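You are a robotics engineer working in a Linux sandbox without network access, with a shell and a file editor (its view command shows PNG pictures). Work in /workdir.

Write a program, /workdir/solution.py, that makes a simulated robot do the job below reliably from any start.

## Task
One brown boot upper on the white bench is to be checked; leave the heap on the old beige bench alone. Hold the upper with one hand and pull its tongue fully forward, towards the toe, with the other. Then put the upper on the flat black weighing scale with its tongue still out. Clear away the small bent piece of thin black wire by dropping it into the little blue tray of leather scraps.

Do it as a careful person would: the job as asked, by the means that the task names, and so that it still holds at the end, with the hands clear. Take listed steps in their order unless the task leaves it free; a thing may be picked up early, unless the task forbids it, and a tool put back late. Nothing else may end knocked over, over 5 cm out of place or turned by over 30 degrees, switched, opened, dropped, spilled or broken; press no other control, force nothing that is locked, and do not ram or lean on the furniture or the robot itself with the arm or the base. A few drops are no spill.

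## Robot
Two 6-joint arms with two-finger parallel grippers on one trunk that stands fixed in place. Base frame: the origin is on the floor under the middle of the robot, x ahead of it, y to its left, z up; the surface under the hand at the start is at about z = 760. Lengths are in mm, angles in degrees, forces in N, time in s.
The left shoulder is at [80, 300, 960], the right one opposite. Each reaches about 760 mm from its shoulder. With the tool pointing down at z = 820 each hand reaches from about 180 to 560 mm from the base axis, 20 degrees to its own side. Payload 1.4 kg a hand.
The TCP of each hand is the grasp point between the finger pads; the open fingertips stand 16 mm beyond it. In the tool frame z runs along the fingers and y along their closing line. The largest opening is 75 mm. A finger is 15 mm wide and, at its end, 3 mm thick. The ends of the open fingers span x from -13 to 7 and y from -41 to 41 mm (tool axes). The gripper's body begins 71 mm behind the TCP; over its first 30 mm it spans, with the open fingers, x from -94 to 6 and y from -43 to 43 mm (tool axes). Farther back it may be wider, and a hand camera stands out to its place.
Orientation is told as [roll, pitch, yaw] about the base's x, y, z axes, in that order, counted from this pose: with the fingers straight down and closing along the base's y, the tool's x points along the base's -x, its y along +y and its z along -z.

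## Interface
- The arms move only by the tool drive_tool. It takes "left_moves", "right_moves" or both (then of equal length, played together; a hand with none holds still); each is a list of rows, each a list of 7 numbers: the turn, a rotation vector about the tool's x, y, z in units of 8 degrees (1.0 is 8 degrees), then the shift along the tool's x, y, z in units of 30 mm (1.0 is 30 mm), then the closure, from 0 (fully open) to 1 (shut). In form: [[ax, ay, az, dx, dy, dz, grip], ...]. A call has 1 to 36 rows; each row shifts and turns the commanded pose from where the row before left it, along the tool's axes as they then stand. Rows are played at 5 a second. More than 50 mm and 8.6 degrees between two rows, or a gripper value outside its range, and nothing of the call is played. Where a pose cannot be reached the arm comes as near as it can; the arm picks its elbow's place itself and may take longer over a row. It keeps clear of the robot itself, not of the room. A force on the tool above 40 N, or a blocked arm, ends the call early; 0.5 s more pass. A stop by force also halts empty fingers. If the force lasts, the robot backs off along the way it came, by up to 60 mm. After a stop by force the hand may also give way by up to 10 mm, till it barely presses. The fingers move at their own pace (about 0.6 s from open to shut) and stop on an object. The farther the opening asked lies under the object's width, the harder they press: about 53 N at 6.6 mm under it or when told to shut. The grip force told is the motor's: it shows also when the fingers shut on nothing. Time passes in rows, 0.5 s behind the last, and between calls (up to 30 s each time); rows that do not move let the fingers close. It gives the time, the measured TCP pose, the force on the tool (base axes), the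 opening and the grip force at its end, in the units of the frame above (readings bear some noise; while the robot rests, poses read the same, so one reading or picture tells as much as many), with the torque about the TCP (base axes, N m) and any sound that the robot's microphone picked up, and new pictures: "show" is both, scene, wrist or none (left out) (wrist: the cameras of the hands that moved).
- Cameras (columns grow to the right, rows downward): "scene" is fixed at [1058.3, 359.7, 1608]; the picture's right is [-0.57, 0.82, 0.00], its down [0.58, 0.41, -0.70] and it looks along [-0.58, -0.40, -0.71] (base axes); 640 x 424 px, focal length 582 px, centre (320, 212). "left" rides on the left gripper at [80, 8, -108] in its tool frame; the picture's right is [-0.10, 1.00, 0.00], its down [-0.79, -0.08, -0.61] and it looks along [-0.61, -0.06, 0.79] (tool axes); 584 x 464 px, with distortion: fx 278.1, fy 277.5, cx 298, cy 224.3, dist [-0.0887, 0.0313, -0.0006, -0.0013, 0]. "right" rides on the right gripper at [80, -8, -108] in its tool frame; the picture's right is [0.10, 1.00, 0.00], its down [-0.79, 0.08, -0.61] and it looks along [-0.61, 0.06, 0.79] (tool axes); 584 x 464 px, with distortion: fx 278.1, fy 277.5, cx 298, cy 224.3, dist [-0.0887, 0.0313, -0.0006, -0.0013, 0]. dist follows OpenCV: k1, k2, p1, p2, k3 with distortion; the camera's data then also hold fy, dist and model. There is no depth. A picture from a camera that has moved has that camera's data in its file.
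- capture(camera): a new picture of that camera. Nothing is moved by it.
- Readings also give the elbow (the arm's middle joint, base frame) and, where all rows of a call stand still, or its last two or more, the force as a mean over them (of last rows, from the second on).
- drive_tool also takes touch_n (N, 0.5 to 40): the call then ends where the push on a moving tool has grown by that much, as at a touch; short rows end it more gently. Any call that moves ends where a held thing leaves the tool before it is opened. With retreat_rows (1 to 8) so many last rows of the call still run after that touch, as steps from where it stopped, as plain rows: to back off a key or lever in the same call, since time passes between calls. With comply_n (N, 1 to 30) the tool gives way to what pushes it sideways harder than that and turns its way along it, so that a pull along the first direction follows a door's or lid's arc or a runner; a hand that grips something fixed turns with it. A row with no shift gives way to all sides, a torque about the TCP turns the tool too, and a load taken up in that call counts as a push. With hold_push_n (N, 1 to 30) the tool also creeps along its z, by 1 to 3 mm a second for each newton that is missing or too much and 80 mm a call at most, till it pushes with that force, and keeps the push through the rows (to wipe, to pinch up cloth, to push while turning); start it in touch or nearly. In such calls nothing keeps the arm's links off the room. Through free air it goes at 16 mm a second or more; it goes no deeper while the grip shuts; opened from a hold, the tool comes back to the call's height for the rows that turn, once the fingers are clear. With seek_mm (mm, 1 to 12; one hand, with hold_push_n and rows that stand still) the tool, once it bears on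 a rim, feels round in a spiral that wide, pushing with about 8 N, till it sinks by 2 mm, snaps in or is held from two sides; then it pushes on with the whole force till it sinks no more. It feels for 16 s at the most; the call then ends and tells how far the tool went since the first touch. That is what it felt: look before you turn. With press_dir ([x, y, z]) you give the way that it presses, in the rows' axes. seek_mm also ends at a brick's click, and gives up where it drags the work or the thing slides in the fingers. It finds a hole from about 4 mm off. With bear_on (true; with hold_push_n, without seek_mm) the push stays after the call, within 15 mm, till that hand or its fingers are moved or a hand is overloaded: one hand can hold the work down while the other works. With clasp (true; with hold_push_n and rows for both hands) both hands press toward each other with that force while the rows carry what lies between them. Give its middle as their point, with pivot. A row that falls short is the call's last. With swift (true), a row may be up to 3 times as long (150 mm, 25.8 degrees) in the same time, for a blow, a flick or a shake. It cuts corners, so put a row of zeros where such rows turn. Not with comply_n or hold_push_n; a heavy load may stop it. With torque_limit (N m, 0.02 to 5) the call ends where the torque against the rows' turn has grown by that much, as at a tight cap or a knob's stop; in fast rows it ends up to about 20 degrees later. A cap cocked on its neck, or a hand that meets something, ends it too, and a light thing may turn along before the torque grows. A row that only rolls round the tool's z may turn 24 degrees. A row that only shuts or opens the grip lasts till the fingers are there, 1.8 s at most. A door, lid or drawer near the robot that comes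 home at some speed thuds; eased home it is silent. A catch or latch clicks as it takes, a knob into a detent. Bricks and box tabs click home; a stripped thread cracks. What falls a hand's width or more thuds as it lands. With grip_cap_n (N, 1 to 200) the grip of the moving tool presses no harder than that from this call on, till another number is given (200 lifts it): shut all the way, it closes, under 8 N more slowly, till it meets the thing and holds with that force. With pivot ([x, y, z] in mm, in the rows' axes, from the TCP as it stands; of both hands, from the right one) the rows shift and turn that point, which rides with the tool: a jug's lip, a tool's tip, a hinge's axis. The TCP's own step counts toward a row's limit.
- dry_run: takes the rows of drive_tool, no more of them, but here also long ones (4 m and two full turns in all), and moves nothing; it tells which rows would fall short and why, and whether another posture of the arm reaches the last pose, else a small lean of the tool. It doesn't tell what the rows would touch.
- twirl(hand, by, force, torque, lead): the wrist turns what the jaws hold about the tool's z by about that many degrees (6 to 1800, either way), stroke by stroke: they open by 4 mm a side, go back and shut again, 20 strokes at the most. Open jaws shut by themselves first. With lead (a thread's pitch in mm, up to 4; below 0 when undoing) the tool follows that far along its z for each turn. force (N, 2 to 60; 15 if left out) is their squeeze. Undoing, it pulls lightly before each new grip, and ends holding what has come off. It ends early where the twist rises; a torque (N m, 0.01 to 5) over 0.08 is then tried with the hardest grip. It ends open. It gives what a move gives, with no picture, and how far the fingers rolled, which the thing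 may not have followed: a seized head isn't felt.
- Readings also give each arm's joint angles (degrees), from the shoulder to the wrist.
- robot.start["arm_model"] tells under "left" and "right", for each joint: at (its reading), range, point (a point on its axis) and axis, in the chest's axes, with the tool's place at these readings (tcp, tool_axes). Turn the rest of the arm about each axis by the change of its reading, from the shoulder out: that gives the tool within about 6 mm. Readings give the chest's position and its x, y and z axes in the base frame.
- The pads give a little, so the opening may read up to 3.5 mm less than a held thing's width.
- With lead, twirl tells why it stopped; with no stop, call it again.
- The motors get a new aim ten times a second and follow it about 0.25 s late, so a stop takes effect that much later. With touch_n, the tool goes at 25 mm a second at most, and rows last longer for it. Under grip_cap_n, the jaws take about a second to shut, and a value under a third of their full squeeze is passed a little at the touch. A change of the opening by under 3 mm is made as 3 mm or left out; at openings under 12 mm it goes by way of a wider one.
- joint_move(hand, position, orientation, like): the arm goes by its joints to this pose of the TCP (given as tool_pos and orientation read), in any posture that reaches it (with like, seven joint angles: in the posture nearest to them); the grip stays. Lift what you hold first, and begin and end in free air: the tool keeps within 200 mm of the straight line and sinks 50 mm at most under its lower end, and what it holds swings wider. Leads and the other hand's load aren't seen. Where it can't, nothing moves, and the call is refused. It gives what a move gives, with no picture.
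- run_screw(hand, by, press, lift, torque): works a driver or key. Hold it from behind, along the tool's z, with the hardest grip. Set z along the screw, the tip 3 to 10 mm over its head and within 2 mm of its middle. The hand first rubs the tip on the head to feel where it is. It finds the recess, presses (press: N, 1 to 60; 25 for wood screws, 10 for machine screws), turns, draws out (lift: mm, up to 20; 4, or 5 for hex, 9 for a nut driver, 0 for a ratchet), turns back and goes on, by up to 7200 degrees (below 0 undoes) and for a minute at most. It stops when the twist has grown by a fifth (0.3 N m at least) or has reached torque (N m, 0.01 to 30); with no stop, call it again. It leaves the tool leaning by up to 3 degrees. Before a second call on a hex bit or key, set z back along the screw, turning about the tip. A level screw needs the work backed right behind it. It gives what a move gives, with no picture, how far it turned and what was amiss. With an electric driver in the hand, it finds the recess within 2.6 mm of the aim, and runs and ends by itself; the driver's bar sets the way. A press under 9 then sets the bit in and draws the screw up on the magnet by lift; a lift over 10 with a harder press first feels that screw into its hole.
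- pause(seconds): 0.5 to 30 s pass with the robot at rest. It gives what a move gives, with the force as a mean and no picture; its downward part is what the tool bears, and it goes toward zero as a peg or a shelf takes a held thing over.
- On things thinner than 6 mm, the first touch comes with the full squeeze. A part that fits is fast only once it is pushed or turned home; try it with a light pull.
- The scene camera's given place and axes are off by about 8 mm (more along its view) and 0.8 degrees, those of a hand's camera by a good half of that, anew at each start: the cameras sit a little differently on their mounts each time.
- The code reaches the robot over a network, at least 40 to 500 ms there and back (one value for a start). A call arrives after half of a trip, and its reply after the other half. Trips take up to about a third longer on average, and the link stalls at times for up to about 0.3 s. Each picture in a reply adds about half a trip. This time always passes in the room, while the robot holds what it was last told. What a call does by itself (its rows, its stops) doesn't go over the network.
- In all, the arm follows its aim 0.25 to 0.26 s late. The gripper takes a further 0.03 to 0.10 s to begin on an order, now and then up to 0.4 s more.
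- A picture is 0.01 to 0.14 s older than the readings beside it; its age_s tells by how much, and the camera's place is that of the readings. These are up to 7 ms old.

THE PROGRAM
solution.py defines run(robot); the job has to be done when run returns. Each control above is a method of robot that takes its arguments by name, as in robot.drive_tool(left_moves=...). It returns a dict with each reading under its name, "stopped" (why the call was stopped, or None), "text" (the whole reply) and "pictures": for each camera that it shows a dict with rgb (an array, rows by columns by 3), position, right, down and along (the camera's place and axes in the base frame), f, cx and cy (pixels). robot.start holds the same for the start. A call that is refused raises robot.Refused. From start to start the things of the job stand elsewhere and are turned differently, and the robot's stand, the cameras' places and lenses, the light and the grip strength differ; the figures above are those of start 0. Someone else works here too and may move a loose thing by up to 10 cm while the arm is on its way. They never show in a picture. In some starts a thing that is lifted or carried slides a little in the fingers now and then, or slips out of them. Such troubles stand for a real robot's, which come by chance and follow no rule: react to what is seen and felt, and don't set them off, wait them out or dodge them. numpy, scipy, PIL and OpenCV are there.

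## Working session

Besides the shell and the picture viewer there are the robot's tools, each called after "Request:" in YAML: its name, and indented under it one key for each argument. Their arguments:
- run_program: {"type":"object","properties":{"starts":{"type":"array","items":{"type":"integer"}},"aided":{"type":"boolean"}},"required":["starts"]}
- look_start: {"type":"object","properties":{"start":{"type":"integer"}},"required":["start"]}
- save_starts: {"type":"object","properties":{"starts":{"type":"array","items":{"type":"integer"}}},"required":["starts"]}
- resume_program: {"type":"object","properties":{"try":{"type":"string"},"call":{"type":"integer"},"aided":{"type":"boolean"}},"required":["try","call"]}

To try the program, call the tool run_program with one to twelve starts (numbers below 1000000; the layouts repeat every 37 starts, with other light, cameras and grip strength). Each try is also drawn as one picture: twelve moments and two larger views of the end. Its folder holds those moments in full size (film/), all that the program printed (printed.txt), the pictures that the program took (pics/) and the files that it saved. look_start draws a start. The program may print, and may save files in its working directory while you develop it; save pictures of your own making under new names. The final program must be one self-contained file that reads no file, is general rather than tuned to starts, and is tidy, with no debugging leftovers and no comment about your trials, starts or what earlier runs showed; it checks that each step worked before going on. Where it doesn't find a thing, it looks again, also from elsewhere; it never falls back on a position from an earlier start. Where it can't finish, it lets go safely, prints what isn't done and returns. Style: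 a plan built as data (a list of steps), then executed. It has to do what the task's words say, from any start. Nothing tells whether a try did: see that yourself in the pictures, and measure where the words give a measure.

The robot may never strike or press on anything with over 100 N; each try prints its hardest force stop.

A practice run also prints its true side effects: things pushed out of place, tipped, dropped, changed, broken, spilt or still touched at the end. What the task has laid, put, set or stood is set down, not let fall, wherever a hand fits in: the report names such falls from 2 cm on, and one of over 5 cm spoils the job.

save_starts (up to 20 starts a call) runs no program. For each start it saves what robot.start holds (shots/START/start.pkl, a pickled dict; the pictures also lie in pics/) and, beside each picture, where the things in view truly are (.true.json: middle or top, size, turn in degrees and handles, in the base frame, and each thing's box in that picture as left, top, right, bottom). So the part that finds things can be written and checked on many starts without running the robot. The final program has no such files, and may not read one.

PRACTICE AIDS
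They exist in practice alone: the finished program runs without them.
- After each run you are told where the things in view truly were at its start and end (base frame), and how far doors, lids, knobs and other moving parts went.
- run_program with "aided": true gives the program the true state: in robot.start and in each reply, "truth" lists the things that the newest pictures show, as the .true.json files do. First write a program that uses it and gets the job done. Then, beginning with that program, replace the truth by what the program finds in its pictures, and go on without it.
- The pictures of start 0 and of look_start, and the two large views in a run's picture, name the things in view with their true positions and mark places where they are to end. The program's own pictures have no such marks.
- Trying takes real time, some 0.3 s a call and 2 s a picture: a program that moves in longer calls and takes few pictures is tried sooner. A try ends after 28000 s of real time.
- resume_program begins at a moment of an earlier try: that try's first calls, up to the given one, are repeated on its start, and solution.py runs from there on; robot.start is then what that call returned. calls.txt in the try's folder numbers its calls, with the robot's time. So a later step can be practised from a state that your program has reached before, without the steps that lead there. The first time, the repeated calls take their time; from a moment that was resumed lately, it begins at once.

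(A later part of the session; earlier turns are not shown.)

```bash
cd /workdir; cat dev/lib.py; echo -----; cat dev/p1.py; echo ------; cat dev/m1.py; echo -----; cat dev/v3.py; ls runs
```

```text
import sys,json,pickle,time,glob,os
def use(parts='abc'):
    g={}
    for f in sorted(glob.glob('/workdir/src/[%s]_*.py'%parts)): exec(compile(open(f).read(),f,'exec'),g)
    return g
import numpy as np, cv2
np.set_printoptions(precision=1,suppress=True,linewidth=170)
def load(s): return pickle.load(open(f'/workdir/shots/{s}/start.pkl','rb'))
NAMES={'boot upper':'boot','kitchen scale':'scale','scrap tray':'tray','bent wire tie':'wire'}
def truths(ts):
    d={}
    for t in ts:
        if t['name']=='boot upper' and t['centre'][1]<-450: continue
        if t['name'] in NAMES: d[NAMES[t['name']]]=np.array([*t['centre'][:2],t['yaw']+(90 if t['name']=='kitchen scale' else 0)])
        if t['name']=='kitchen scale pan': d['scale']=np.array([t['top'][0]-18,t['top'][1],0.])
        if t['name']=='boot tongue' and t['centre'][1]>-450: d['ang']=t['now']
    return d
def start_truth(s):
    d={}
    for c in ('scene','left','right'): d.update(truths(json.load(open(f'/workdir/shots/{s}/pics/000_{c}.true.json'))['things']))
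    return d
STARTS=list(range(37))+list(range(1000,1020))
def sheet(ims,cols,path='/workdir/viz/a.png'):
    h=max(i.shape[0] for i in ims); w=max(i.shape[1] for i in ims); rows=-(-len(ims)//cols)
    S=np.zeros((h*rows,w*cols,3),np.uint8)
    for k,i in enumerate(ims): S[h*(k//cols):h*(k//cols)+i.shape[0],w*(k%cols):w*(k%cols)+i.shape[1]]=i
    cv2.imwrite(path,S[...,::-1])
def draw(view,sights,level=760.,text='',mask=True):
    im=(255*np.clip(view.rgb/1.15,0,1)**.75).astype(np.uint8).copy()
    if mask: im[view.free<.5]=(im[view.free<.5]*.7+[60,0,0]).astype(np.uint8)
    for s in sights:
        if s is None or s.thing is None: continue
        if hasattr(s.thing,'points'): P=s.thing.track(view,s.guess[None],level)[0][::2]; col=(255,0,0)
        else: P=s.thing.edges(view,s.thing.parts(view,s.guess,level))[0]; col=(0,255,0)
        for p in P.round().astype(int): cv2.circle(im,tuple(p.tolist()),0,col,-1)
    cv2.putText(im,text,(4,16),0,.55,(255,0,255),2); return im
-----
from lib import *
globals().update(use('abcd'))
def obst(T,skip=()):
    o=[]
    for n,(l,w,h) in dict(scale=(220,170,18),tray=(90,120,35),wire=(60,35,27)).items():
        if n not in skip: o.append(Obstacle(place(planar(*T[n]),box(np.linspace(-l/2,l/2,l//10),np.linspace(-w/2,w/2,w//10),(0,))),h))
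    return o
f=lambda B:f'({B[0,3]:.0f},{B[1,3]:.0f},{yaw_of(B):.0f})'
def gname(g): z=g.tool[:3,2]; return f"{g.hand[0]}{'+' if g.tool[1,3]>0 else '-'}{np.degrees(np.arctan2(z[0],-z[2])):.0f}"
for s in range(37):
    t0=time.time(); T=start_truth(s); B=planar(*T['boot']); O=obst(T); st=load(s); v=View(st['pictures']['scene'],'scene',st)
    cl=v.without(place(B,np.concatenate([m.quads[::5,0] for m in SHAPES['boot'][0].meshes])*1.15)).clutter(); P=np.concatenate([o.points for o in O]); msg=f'{s} {f(B)}'
    for k in range(4):
        h=cheapest(HOLDS,lambda g:grip_cost(g,B))
        if h: break
        m=best_turn(B,O,cl)
        if m: p=carry_path(m[0],B,m[1],O); msg+=f" turn {gname(m[0])} c{grip_cost(m[0],B):.1f} up{(p[0]@inv(m[0].tool))[2,3]-760:.0f} {f(m[1])} room{clearance(P,m[1]):.0f}"; B=m[1]; continue
        d=best_drag(B,O)
        if not d: msg+=' STUCK'; break
        msg+=f" drag x{d[0][0,3]:.0f} c{flank_cost(d[0],B):.1f}"; B=shifted(B,d[1]); msg+=f(B)+f' room{clearance(P,B):.0f}'
    if h:
        msg+=f' hold {gname(h)} c{grip_cost(h,B):.1f}'
        if working_cost(B)>1:
            m=best_move([h],B,spot_cost(O,cl)+working_cost(SPOTS),O)
            if m is None: msg+=' NOWORK'
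            else: B=m[1]; msg+=f' work {f(B)} c{working_cost(B):.1f} room{clearance(P,B):.0f}'
        E=planar(T['scale'][0]+10,T['scale'][1],-20,778); p=carry_path(h,B,E,O); msg+=' NOSCALE' if p is None else f" up{(p[0]@inv(h.tool))[2,3]-760:.0f} c{grip_cost(h,E):.1f}"
    W=planar(*T['wire']); g=best_wire_grip(W,np.array([0,6,0.]),obst(T,('wire',)))
    if g is None: msg+=' NOWIRE'
    else: t=W@g.tool; msg+=f" | wire t{np.degrees(np.arccos(-t[2,2])):.0f} sl{np.degrees(np.arcsin(abs(t[2,1]))):.0f} sk{np.degrees(np.arcsin(abs(g.tool[:3,1]@unit(np.array([1,.15,0]))))):.0f} m{ease('right',t):.0f}"
    t=best_drop(planar(*T['tray']),obst(T,('wire',)))
    msg+=' NODROP' if t is None else f" drop t{np.degrees(np.arccos(-t[2,2])):.0f} h{place(t,FINGERTIP[None])[0,2]-760:.0f} sh{norm(place(t,PINCH_POINT[None])[0,:2]-T['tray'][:2]):.0f} m{ease('right',t):.0f}"
    print(msg,'%.1fs'%(time.time()-t0))
------
from lib import *
globals().update(use())
from scipy.optimize import minimize
D=[]
for s in STARTS:
    st=load(s)
    for h in SIDE:
        v=View(st['pictures'][h],h,st); v.l=cv2.GaussianBlur(v.rgb.mean(2),(0,0),.6); v.colours=v.free=None; v.M=inv(v.frame)@read_tool(st,h); v.w=st[h+'_width']; v.s=s; v.h=h; v.rgb=(255*np.clip(v.rgb[130:300,130:470],0,1)).astype(np.uint8); D.append(v)
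print(np.array([inv(v.M)[:3,3] for v in D[::2]]).std(0),np.array([v.focal[0] for v in D]).std())
O=np.array([(-31,0,-20),(-17,0,0),(3,0,16),(4,2.5,16),(6,6,0),(6,11,-20)],float)
def pts(O,w):
    P=np.concatenate([np.linspace(a,b,n)[:-1] for a,b,n in zip(O,O[1:],(7,8,3,8,7))])+[0,w/2,0]
    return np.array([P,(P*[1,-1,1])[::-1]])
def sc(v,O,sh,k=1.5):
    P=pts(O,v.w); u=v.pixels(place(v.M,P.reshape(-1,3))[None]-sh[:,None]); u0=v.pixels(place(v.M,P))
    n=(unit(np.gradient(u0,axis=1))[...,::-1]*[-1,1]).reshape(-1,2)*SG
    return np.sqrt(np.clip(sample(v.l,u+k*n)-sample(v.l,u-k*n),0,.4)).mean(1)
G=box(*[np.arange(-15,16,1.5)]*3); g=box(*[np.arange(-2,2.1,.4)]*3)
for SG in (1,-1): print(SG,sc(D[0],O,G,3).max())
SG=max((1,-1),key=lambda s:(globals().__setitem__('SG',s),sc(D[0],O,G,3).max())[1])
for it in range(5):
    for v in D:
        a=G[np.argmax(sc(v,O,G,3))]; q=sc(v,O,a+g); v.sh=a+g[np.argmax(q)]; v.q=q.max()
    S=np.array([v.sh for v in D]); print('mean',S.mean(0),np.median(S,0),'std',S.std(0),'q',np.percentile([100*v.q for v in D],[0,5,50]))
    m=np.median(S,0); good=[v for v in D if v.q>np.percentile([v.q for v in D],60)]
    if it==4: break
    def mk(p): Q=O.copy(); Q[[0,1,2],0]+=p[:3]; Q[[3,4,5],1]+=p[3:6]; Q[3,0]+=p[6]; return Q
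    p=minimize(lambda p:-np.mean([sc(v,mk(p),v.sh[None],2.5 if it==0 else 1.2)[0] for v in good[::2]]),np.zeros(7),method='Nelder-Mead',options=dict(initial_simplex=np.r_[np.zeros((1,7)),2*np.eye(7)],maxfev=400)).x
    O=mk(p); m=np.mean([v.sh@v.M[:3,:3] for v in D if v.q>.42],0); O[:,[0,2]]-=m[[0,2]]; print(m,np.std([v.sh for v in good],0)); print(O.round(1).tolist())
ims=[]
for v in sorted(D,key=lambda v:v.q)[:10]+D[:10]:
    im=v.rgb.copy()
    for p in (v.pixels(place(v.M,pts(O,v.w).reshape(-1,3))-v.sh)-130).round().astype(int): cv2.circle(im,tuple(p.tolist()),0,(255,0,0),-1)
    cv2.putText(im,f'{v.s}{v.h[0]} {v.q:.2f} {v.sh}',(2,12),0,.4,(255,0,255),1); ims.append(im)
sheet(ims,5); print(SG)
-----
from lib import *
globals().update(use())
names=sys.argv[1].split(','); cams=sys.argv[2].split(','); R=[]; ims=[]
for s in STARTS[int(sys.argv[3])::int(sys.argv[4])]:
    st=load(s); T=start_truth(s)
    for c in cams:
        v=View(st['pictures'][c],c,st)
        for n in names:
            t=time.time()
            d=np.array([1e3,1e3,1e4,1 if n=='boot' else .01]+([.01]*6 if c=='scene' else [.01,.01,8,2.5,2.5,.01]))
            x=search(v,n,760.,np.r_[600,0,np.zeros(8)],d,True); e=x.guess[:3]-T[n]; e[2]=wrap(e[2]) if n in('boot','wire') else wrap(2*e[2])/2
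            ok=norm(e[:2])<(35 if c=='scene' else 70) and (abs(e[2])<12 or n=='wire')
            R.append((s,c,n,ok,x.quality,norm(e[:2]),e[2],time.time()-t))
for c in cams:
  for n in names:
    r=[a for a in R if a[1]==c and a[2]==n]; g=[a for a in r if a[3]]
    print(c,n,len(g),'/',len(r),'q',np.percentile([100*a[4] for a in g],[0,10,50]),'err',np.percentile([a[5] for a in g],[50,100]),np.percentile([abs(a[6]) for a in g],[50,90,100]),'t %.1f'%np.mean([a[7] for a in r]),'low',[(a[0],round(100*a[4])) for a in sorted(g,key=lambda a:a[4])[:4]],'BAD',[(a[0],round(100*a[4])) for a in r if not a[3]])
003_start9
004_start32
004_start36
004_start6
005_start19
006_start26
007_start26
008_start26
009_start26
010_start0
010_start16
010_start29
010_start3
011_start0
011_start29
011_start3
011_start6
012_start21
012_start3
013_start21
013_start3
014_start29
014_start3
014_start33
```

View /workdir/start0/pics/000_scene.png

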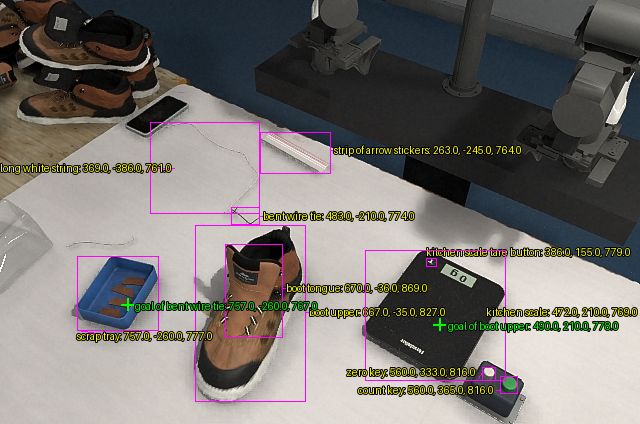

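```bash
cd /workdir/dev; export OMP_NUM_THREADS=1 OPENBLAS_NUM_THREADS=1; time python p1.py
```

```text
0 (667,-35,11) hold l+60 c0.0 work (620,-60,-50) c0.0 room48 up50 c0.0 | wire t10 sl6 sk4 m43 drop t55 h40 sh6 m10 0.8s
1 (498,23,-171) drag x58 c0.0(420,23,-171) room81 turn r+-24 c1.3 up32 (420,-140,-90) room105 hold l+60 c0.0 up50 c0.0 | wire t30 sl10 sk5 m32 drop t75 h94 sh12 m5 1.5s
2 (571,49,-2) hold l+60 c0.0 work (420,-120,-40) c0.0 room48 up59 c0.0 | wire t30 sl5 sk2 m31 drop t75 h94 sh18 m1 0.6s
3 (724,-94,-175) drag x69 c0.0(420,-34,-175) room44 turn r+-24 c0.0 up32 (420,-140,-90) room71 hold l+60 c0.0 up50 c0.0 | wire t30 sl5 sk2 m21 drop t65 h70 sh6 m11 1.5s
4 (516,48,-171) drag x58 c0.0(440,68,-171) room81 turn l+-24 c1.3 up59 (400,40,70) room38 turn r-38 c0.0 up32 (480,40,-20) room52 hold l+60 c0.0 up50 c0.0 | wire t20 sl0 sk1 m50 drop t50 h34 sh0 m20 2.9s
5 (596,17,0) hold l+60 c0.0 work (600,0,-50) c0.0 room48 up50 c0.1 | wire t20 sl3 sk4 m48 drop t10 h34 sh0 m34 0.6s
6 (494,79,-13) hold l+60 c0.0 work (400,60,-10) c0.0 room43 up50 c0.0 | wire t20 sl0 sk1 m29 drop t40 h34 sh0 m15 0.6s
7 (664,33,3) hold l+60 c0.0 work (420,0,-20) c0.0 room59 up50 c0.0 | wire t30 sl10 sk0 m22 drop t70 h82 sh6 m8 0.6s
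8 (568,-128,71) turn r+50 c0.0 up32 (540,-160,-40) room58 hold l+60 c0.0 up50 c0.0 | wire t10 sl0 sk0 m62 drop t70 h82 sh6 m7 1.5s
9 (467,34,-1) hold l+60 c0.0 work (400,20,-10) c0.1 room48 up50 c0.0 | wire t20 sl10 sk3 m31 drop t40 h34 sh0 m23 0.6s
10 (471,41,-2) hold l+60 c0.0 work (480,40,-20) c0.0 room42 up50 c0.1 | wire t10 sl0 sk3 m55 drop t45 h34 sh0 m18 0.6s
11 (688,9,15) hold l+60 c0.0 work (580,-40,-40) c0.0 room49 up50 c0.0 | wire t20 sl0 sk2 m67 drop t65 h70 sh6 m6 0.5s
12 (494,14,5) hold l+60 c0.0 work (480,20,-20) c0.0 room53 up50 c0.2 | wire t20 sl3 sk0 m45 drop t15 h34 sh0 m23 0.6s
13 (543,-102,-177) drag x58 c0.0(440,-82,-177) room95 turn r--24 c0.2 up32 (460,-120,-90) room46 hold l+60 c0.0 up50 c0.0 | wire t30 sl14 sk1 m20 drop t55 h40 sh6 m9 1.5s
14 (661,-80,-5) hold l+60 c0.0 work (420,-40,-20) c0.0 room34 up50 c0.0 | wire t20 sl0 sk5 m60 drop t20 h34 sh0 m17 0.6s
15 (582,103,7) hold l+60 c0.0 work (400,120,-10) c0.0 room46 up50 c0.0 | wire t20 sl10 sk1 m36 drop t35 h34 sh0 m25 0.6s
16 (591,8,169) drag x58 c0.0(440,-52,169) room58 turn r+-24 c0.0 up32 (400,-160,-90) room60 hold l+60 c0.0 up50 c0.0 | wire t20 sl0 sk4 m38 drop t45 h34 sh0 m14 1.4s
17 (681,-22,22) turn r+50 c0.0 up32 (460,-20,-20) room61 hold l+60 c0.0 up50 c0.0 | wire t10 sl6 sk1 m37 drop t75 h94 sh12 m1 1.4s
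18 (541,-18,179) drag x58 c0.0(420,-38,179) room72 turn r--24 c1.2 up59 (520,-120,-90) room30 hold l+64 c0.0 up50 c0.0 | wire t10 sl2 sk2 m47 drop t45 h34 sh0 m14 1.5s
19 (499,21,-8) hold l+60 c0.0 work (480,20,-20) c0.0 room55 up50 c0.0 | wire t20 sl0 sk4 m58 drop t35 h34 sh0 m19 0.6s
20 (583,-26,-171) drag x58 c0.0(420,14,-171) room40 turn l--24 c0.0 up32 (400,-40,-160) room45 turn r--24 c0.0 up59 (400,40,-60) room27 hold l+60 c0.0 up50 c0.0 | wire t20 sl0 sk2 m60 drop t45 h34 sh0 m18 2.4s
21 (610,13,176) drag x58 c0.0(420,-27,176) room79 turn r+-24 c0.0 up32 (420,-140,-90) room49 hold l+60 c0.0 up59 c0.0 | wire t20 sl3 sk2 m31 drop t60 h58 sh6 m9 1.4s
22 (524,5,-13) hold l+60 c0.0 work (520,-40,-30) c0.0 room62 up50 c0.0 | wire t30 sl5 sk2 m35 drop t65 h70 sh6 m12 0.6s
23 (662,-72,-4) hold l+60 c0.0 work (580,-40,-40) c0.0 room49 up50 c0.0 | wire t40 sl6 sk5 m20 drop t75 h88 sh18 m1 0.5s
24 (493,-25,168) drag x58 c0.0(420,-25,168) room70 turn r+-24 c0.0 up32 (400,-60,-100) room37 hold l+60 c0.0 work (400,-20,-40) c0.0 room51 up50 c0.0 | wire t20 sl0 sk2 m59 drop t70 h82 sh6 m10 1.5s
25 (557,-56,170) drag x58 c0.0(440,-76,170) room92 turn r+-24 c0.0 up32 (420,-140,-90) room89 hold l+60 c0.0 up50 c0.0 | wire t30 sl0 sk0 m29 drop t60 h58 sh6 m13 1.4s
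26 (459,10,-10) hold l+60 c0.0 work (400,20,-10) c0.1 room48 up50 c0.0 | wire t10 sl0 sk4 m56 drop t50 h34 sh0 m20 0.6s
27 (579,27,-5) hold l+60 c0.0 work (480,20,-20) c0.0 room64 up50 c0.0 | wire t10 sl3 sk5 m39 drop t30 h34 sh0 m21 0.6s
28 (447,38,21) hold l+56 c0.2 work (440,40,-20) c0.0 room52 up50 c0.0 | wire t20 sl0 sk4 m67 drop t35 h34 sh0 m17 0.6s
29 (662,-55,-176) drag x58 c0.0(420,-55,-176) room67 turn r--24 c0.2 up50 (400,-40,-70) room41 hold l+60 c0.0 up50 c0.0 | wire t20 sl3 sk4 m43 drop t45 h34 sh0 m14 1.5s
30 (594,-4,-2) hold l+60 c0.0 work (440,0,-20) c0.0 room51 up50 c0.0 | wire t20 sl7 sk3 m44 drop t35 h34 sh0 m23 0.6s
31 (504,20,168) drag x58 c0.0(420,0,168) room59 turn r+-24 c0.0 up32 (400,-40,-100) room23 hold l+60 c0.0 work (400,20,-40) c0.0 room50 up50 c0.0 | wire t20 sl0 sk0 m60 drop t75 h94 sh12 m2 1.9s
32 (481,-34,177) drag x58 c0.0(420,-34,177) room88 turn r+-24 c0.0 up32 (400,-160,-90) room40 hold l+60 c0.0 up59 c0.0 | wire t20 sl0 sk4 m49 drop t50 h34 sh0 m16 1.3s
33 (599,-33,165) drag x58 c0.0(420,-13,165) room75 turn r+-24 c0.0 up32 (400,-40,170) room50 turn r--24 c0.1 up59 (520,-100,-90) room36 hold l+60 c0.0 up50 c0.0 | wire t10 sl3 sk4 m39 drop t40 h34 sh0 m17 2.3s
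34 (568,-9,178) drag x58 c0.0(420,11,178) room55 drag x58 c0.0(420,11,178) room55 drag x58 c0.0(420,11,178) room55 drag x58 c0.0(420,11,178) room55 | wire t10 sl2 sk4 m33 drop t10 h34 sh0 m33 3.9s
35 (562,21,-3) hold l+60 c0.0 work (540,-40,-30) c0.0 room53 up50 c0.0 | wire t20 sl0 sk4 m58 drop t20 h34 sh0 m21 0.7s
36 (462,-70,100) turn r+25 c2.2 up32 (420,-60,-20) room104 hold l+60 c0.0 up50 c0.0 | wire t20 sl0 sk4 m54 drop t50 h34 sh0 m14 1.4s
real	0m44.317s
user	0m43.042s
sys	0m0.704s
```

```bash
cd /workdir; cat dev/coll.py; echo; cat dev/e6.py; echo; cat runs/013_start3/printed.txt | cut -c1-220 | head -50
```

```text
import sys,json; sys.path.insert(0,'/workdir/dev')
from bootm import *
from scipy.spatial import cKDTree
Cb,Ct,Lb,Lt=pickle.load(open('/workdir/dev/model.pkl','rb'))
def dense(C,a,b,closed): return np.einsum('ai,bj,ijk->abk',spline(C.shape[0],a),spline(C.shape[1],b,closed),C)
G=dense(Cb,60,300,True)
t=np.gradient(G,axis=1); n=np.stack([t[...,1],-t[...,0],0*t[...,0]],-1); n/=np.linalg.norm(n,axis=2,keepdims=True)
th=4+14*ramp(G[...,0],-95,-112)*ramp(G[...,2],75,92)
body=np.concatenate([(G-n*th[...,None]*k).reshape(-1,3) for k in (0,.33,.66,1)])
loop=np.mgrid[-147:-130:3,-7:8:3,80:112:3].reshape(3,-1).T
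sole=np.concatenate([G[0]*[1.04,1.08,0]+[0,0,z] for z in (2,8,14,20)])
Tg=dense(Ct,60,40,False); N=np.cross(np.gradient(Tg,axis=1),np.gradient(Tg,axis=0)); N/=np.linalg.norm(N,axis=2,keepdims=True)
tong=np.concatenate([(Tg+k*N).reshape(-1,3) for k in (-4,0,4)])
BODY=cKDTree(np.r_[body,loop,sole]); TONG=cKDTree(tong)
def fingers(w,step=2.5):
    P=[]
    for z in np.arange(16,-71,-step):
        x0=np.interp(-z,[-16,0,20,40,55,60],[-3,-12,-27,-50,-80,-94]); x1=np.interp(-z,[-16,0],[4,7]); t=np.interp(-z,[-16,60],[3,22])
        for x in np.linspace(x0,x1,int((x1-x0)/step)+2):
            for k in (0,.5,1): P+=[(x,s*(w/2+t*k),z) for s in (1,-1)]
    return np.array(P)
def box(x,y,z,s=6): return np.mgrid[x[0]:x[1]+.1:s,y[0]:y[1]+.1:s,z[0]:z[1]+.1:s].reshape(3,-1).T
PALM=np.r_[box((-94,6),(-43,43),(-101,-71)),box((-74,-14),(-30,30),(-200,-101),10),box((-14,90),(-6,6),(-136,-124)),box((72,108),(-24,24),(-138,-102))]
def clear(Gs,w,ang=0,backs=(0,4,8,12,16,20,25,30,40,60,80)):
    H=np.r_[fingers(w),PALM]; best=25
    Hi=inv(hinge(ang))
    for b in backs:
        X=move(Gs,H-[0,0,b]); best=min(best,BODY.query(X,distance_upper_bound=best+.01)[0].min(),TONG.query(move(Hi,X),distance_upper_bound=best+.01)[0].min(),X[:,2].min())
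        if best<1.5: break
    return best
def layouts():
    out=[]
    for s in range(37):
        d={}
        for t in json.load(open(f'/workdir/shots/{s}/pics/000_scene.true.json'))['things']:
            if t['name']=='boot upper' and t['centre'][1]<-450: continue
            d[t['name']]=t
        b=d['boot upper']; d['B']=planar(*b['centre'][:2],b['yaw']); out.append(d)
    return out

F=np.diag([1,-1,1,1.])
def run(robot):
    g=Rig(robot); g.snap('start','scene'); B=g.boot(); x=B[0,3]
    if abs(x-667)<3 or abs(x-494)<3:   # side pinch
        h='left'; take(g,h,pose(aim(3,52 if x>600 else 30,0),[-68,32,116]),40,100)
        for dz in (20,20,20):
            g.path(h,[shift(g.T(h),[0,0,dz])],'lift'); g.snap('lift','scene',h)
        T=g.T(h); B=g.boot(); L=inv(B)@T
        y0=np.degrees(np.arctan2(B[1,0],B[0,0]))
        P=[planar_(*((1-k)*B[:2,3]+k*np.array([500,-20])),(1-k)*y0-k*55)@L for k in np.linspace(.2,1,5)]
        g.path(h,P,'carry'); g.snap('carried','scene',h)
        g.r=robot.pause(seconds=10); g.snap('waited','scene')
        for k in range(4):
            g.path(h,[shift(g.T(h),[0,0,-15])],'down'); g.snap('down','scene',h)
    else:
        h='right'; p=(B@[70,0,53,1])[:3]; az=np.degrees(np.arctan2(p[1]+300,p[0]-60)); R=aim(az,45 if x>700 else 30); G=pose(R,p-R@[0,0,16])
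        g.jm(h,shift(G,[-30,0,90])); g.shut(h,0 if x>700 else 25); g.path(h,[shift(G,[0,0,20])]); g.snap('pre',h,'scene')
        g.path(h,[shift(G,[0,0,0])]); g.snap('at',h,'scene')
        d=(R.T@[0,0,-1]).tolist()
        g.r=robot.drive_tool(right_moves=[[0]*6+[g.grip[h]]]*8,hold_push_n=6,press_dir=d); print(brief(g.r,h)); print(g.r['text'][:300]); g.snap('pressed',h,'scene')
        for k in range(3):
            g.path(h,[shift(g.T(h),[-50,0,0])],'drag',step=10,hold_push_n=6,press_dir=d); g.snap('drag','scene')
def planar_(x,y,yaw): return pose(rot('z',yaw),[x,y,760])

  ## start [724.0, -94.0, 827.0] -175.0 tilt 0 [760.0, 894.0] tongue -0.0
grip t=2.6 l p=[588.5, -12.0, 913.3] o=[-47.1, -28.7, 27.8] F=[-2.2, 1.3, 1.5] M=[0.03, 0.02, -0.01] w=0.0 g=45.7 stop=None
grip t=5.2 r p=[603.0, -187.9, 907.4] o=[46.8, -28.0, -17.9] F=[-6.8, 0.2, -0.4] M=[0.0, -0.03, -0.03] w=0.0 g=45.6 stop=None
pre [[-1.0, -0.0, 0.0], [-1.0, -1.0, 4.0]] gap 166 [-9.0, 3.1, -0.3] [-11.8, 0.3, 0.0] None
  ## pre [724.0, -94.0, 827.0] -175.0 tilt 0 [760.0, 894.0] tongue -0.0
beside [[-0.0, -1.0, -2.0], [-1.0, 0.0, 0.0]] gap 154 [-11.2, 4.2, 2.3] [-11.2, -0.5, 2.9] None
beside [[0.0, -0.0, -1.0], [1.0, 0.0, 1.0]] gap 155 [-8.9, 3.3, 1.6] [-6.9, 0.1, 1.6] None
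  ## beside [724.0, -94.0, 827.0] -175.0 tilt 0 [760.0, 894.0] tongue -0.0
in [[1.0, 5.0, 1.0], [1.0, -0.0, -3.0]] gap 121 [-12.7, 6.6, 1.7] [3.9, 0.2, -0.3] None
  ## in [724.0, -94.0, 827.0] -175.0 tilt 0 [760.0, 894.0] tongue -0.0
squeeze [[1.0, 1.0, 2.0], [1.0, -4.0, -0.0]] gap 113 [-14.5, 7.3, 1.9] [1.8, -1.2, 0.2] None
squeeze [[3.0, 5.0, -1.0], [2.0, -6.0, -0.0]] gap 112 [7.9, -2.3, 0.2] [-2.8, -1.0, 0.8] None
squeeze [[9.0, 2.0, 16.0], [2.0, -5.0, -0.0]] gap 109 [-7.0, 4.7, 2.4] [-10.6, -3.3, 1.7] None
  ## in [724.0, -94.0, 827.0] -175.0 tilt 0 [760.0, 894.0] tongue -0.0
drag [[-14.0, 15.0, -48.0], [0.0, -3.0, -8.0]] gap 126 [11.4, -2.2, -5.2] [10.5, -1.5, -3.3] None
  ## drag [683.0, -96.0, 830.0] 169.0 tilt 3 [759.0, 900.0] tongue -0.0
drag [[26.0, -13.0, 41.0], [-3.0, 4.0, -1.0]] gap 110 [8.2, 0.0, -0.8] [5.7, -1.3, -2.0] None
  ## drag [618.0, -80.0, 827.0] 161.0 tilt 0 [760.0, 894.0] tongue -0.0
drag [[-24.0, -1.0, -20.0], [-5.0, 8.0, 4.0]] gap 98 [1.2, -0.2, -0.2] [4.8, 0.1, -1.3] None
  ## drag [615.0, -75.0, 827.0] 163.0 tilt 0 [760.0, 894.0] tongue -0.0
drag [[-2.0, -0.0, 1.0], [0.0, 0.0, -0.0]] gap 98 [4.1, -1.0, -3.0] [3.0, 1.0, -3.1] None
  ## drag [615.0, -75.0, 827.0] 163.0 tilt 0 [760.0, 894.0] tongue -0.0
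out [[-1.0, -2.0, 0.0], [2.0, 3.0, 2.0]] gap 162 [1.7, -1.8, -3.6] [1.9, 2.7, -3.1] None
  ## out [615.0, -75.0, 827.0] 163.0 tilt 0 [760.0, 894.0] tongue -0.0
```

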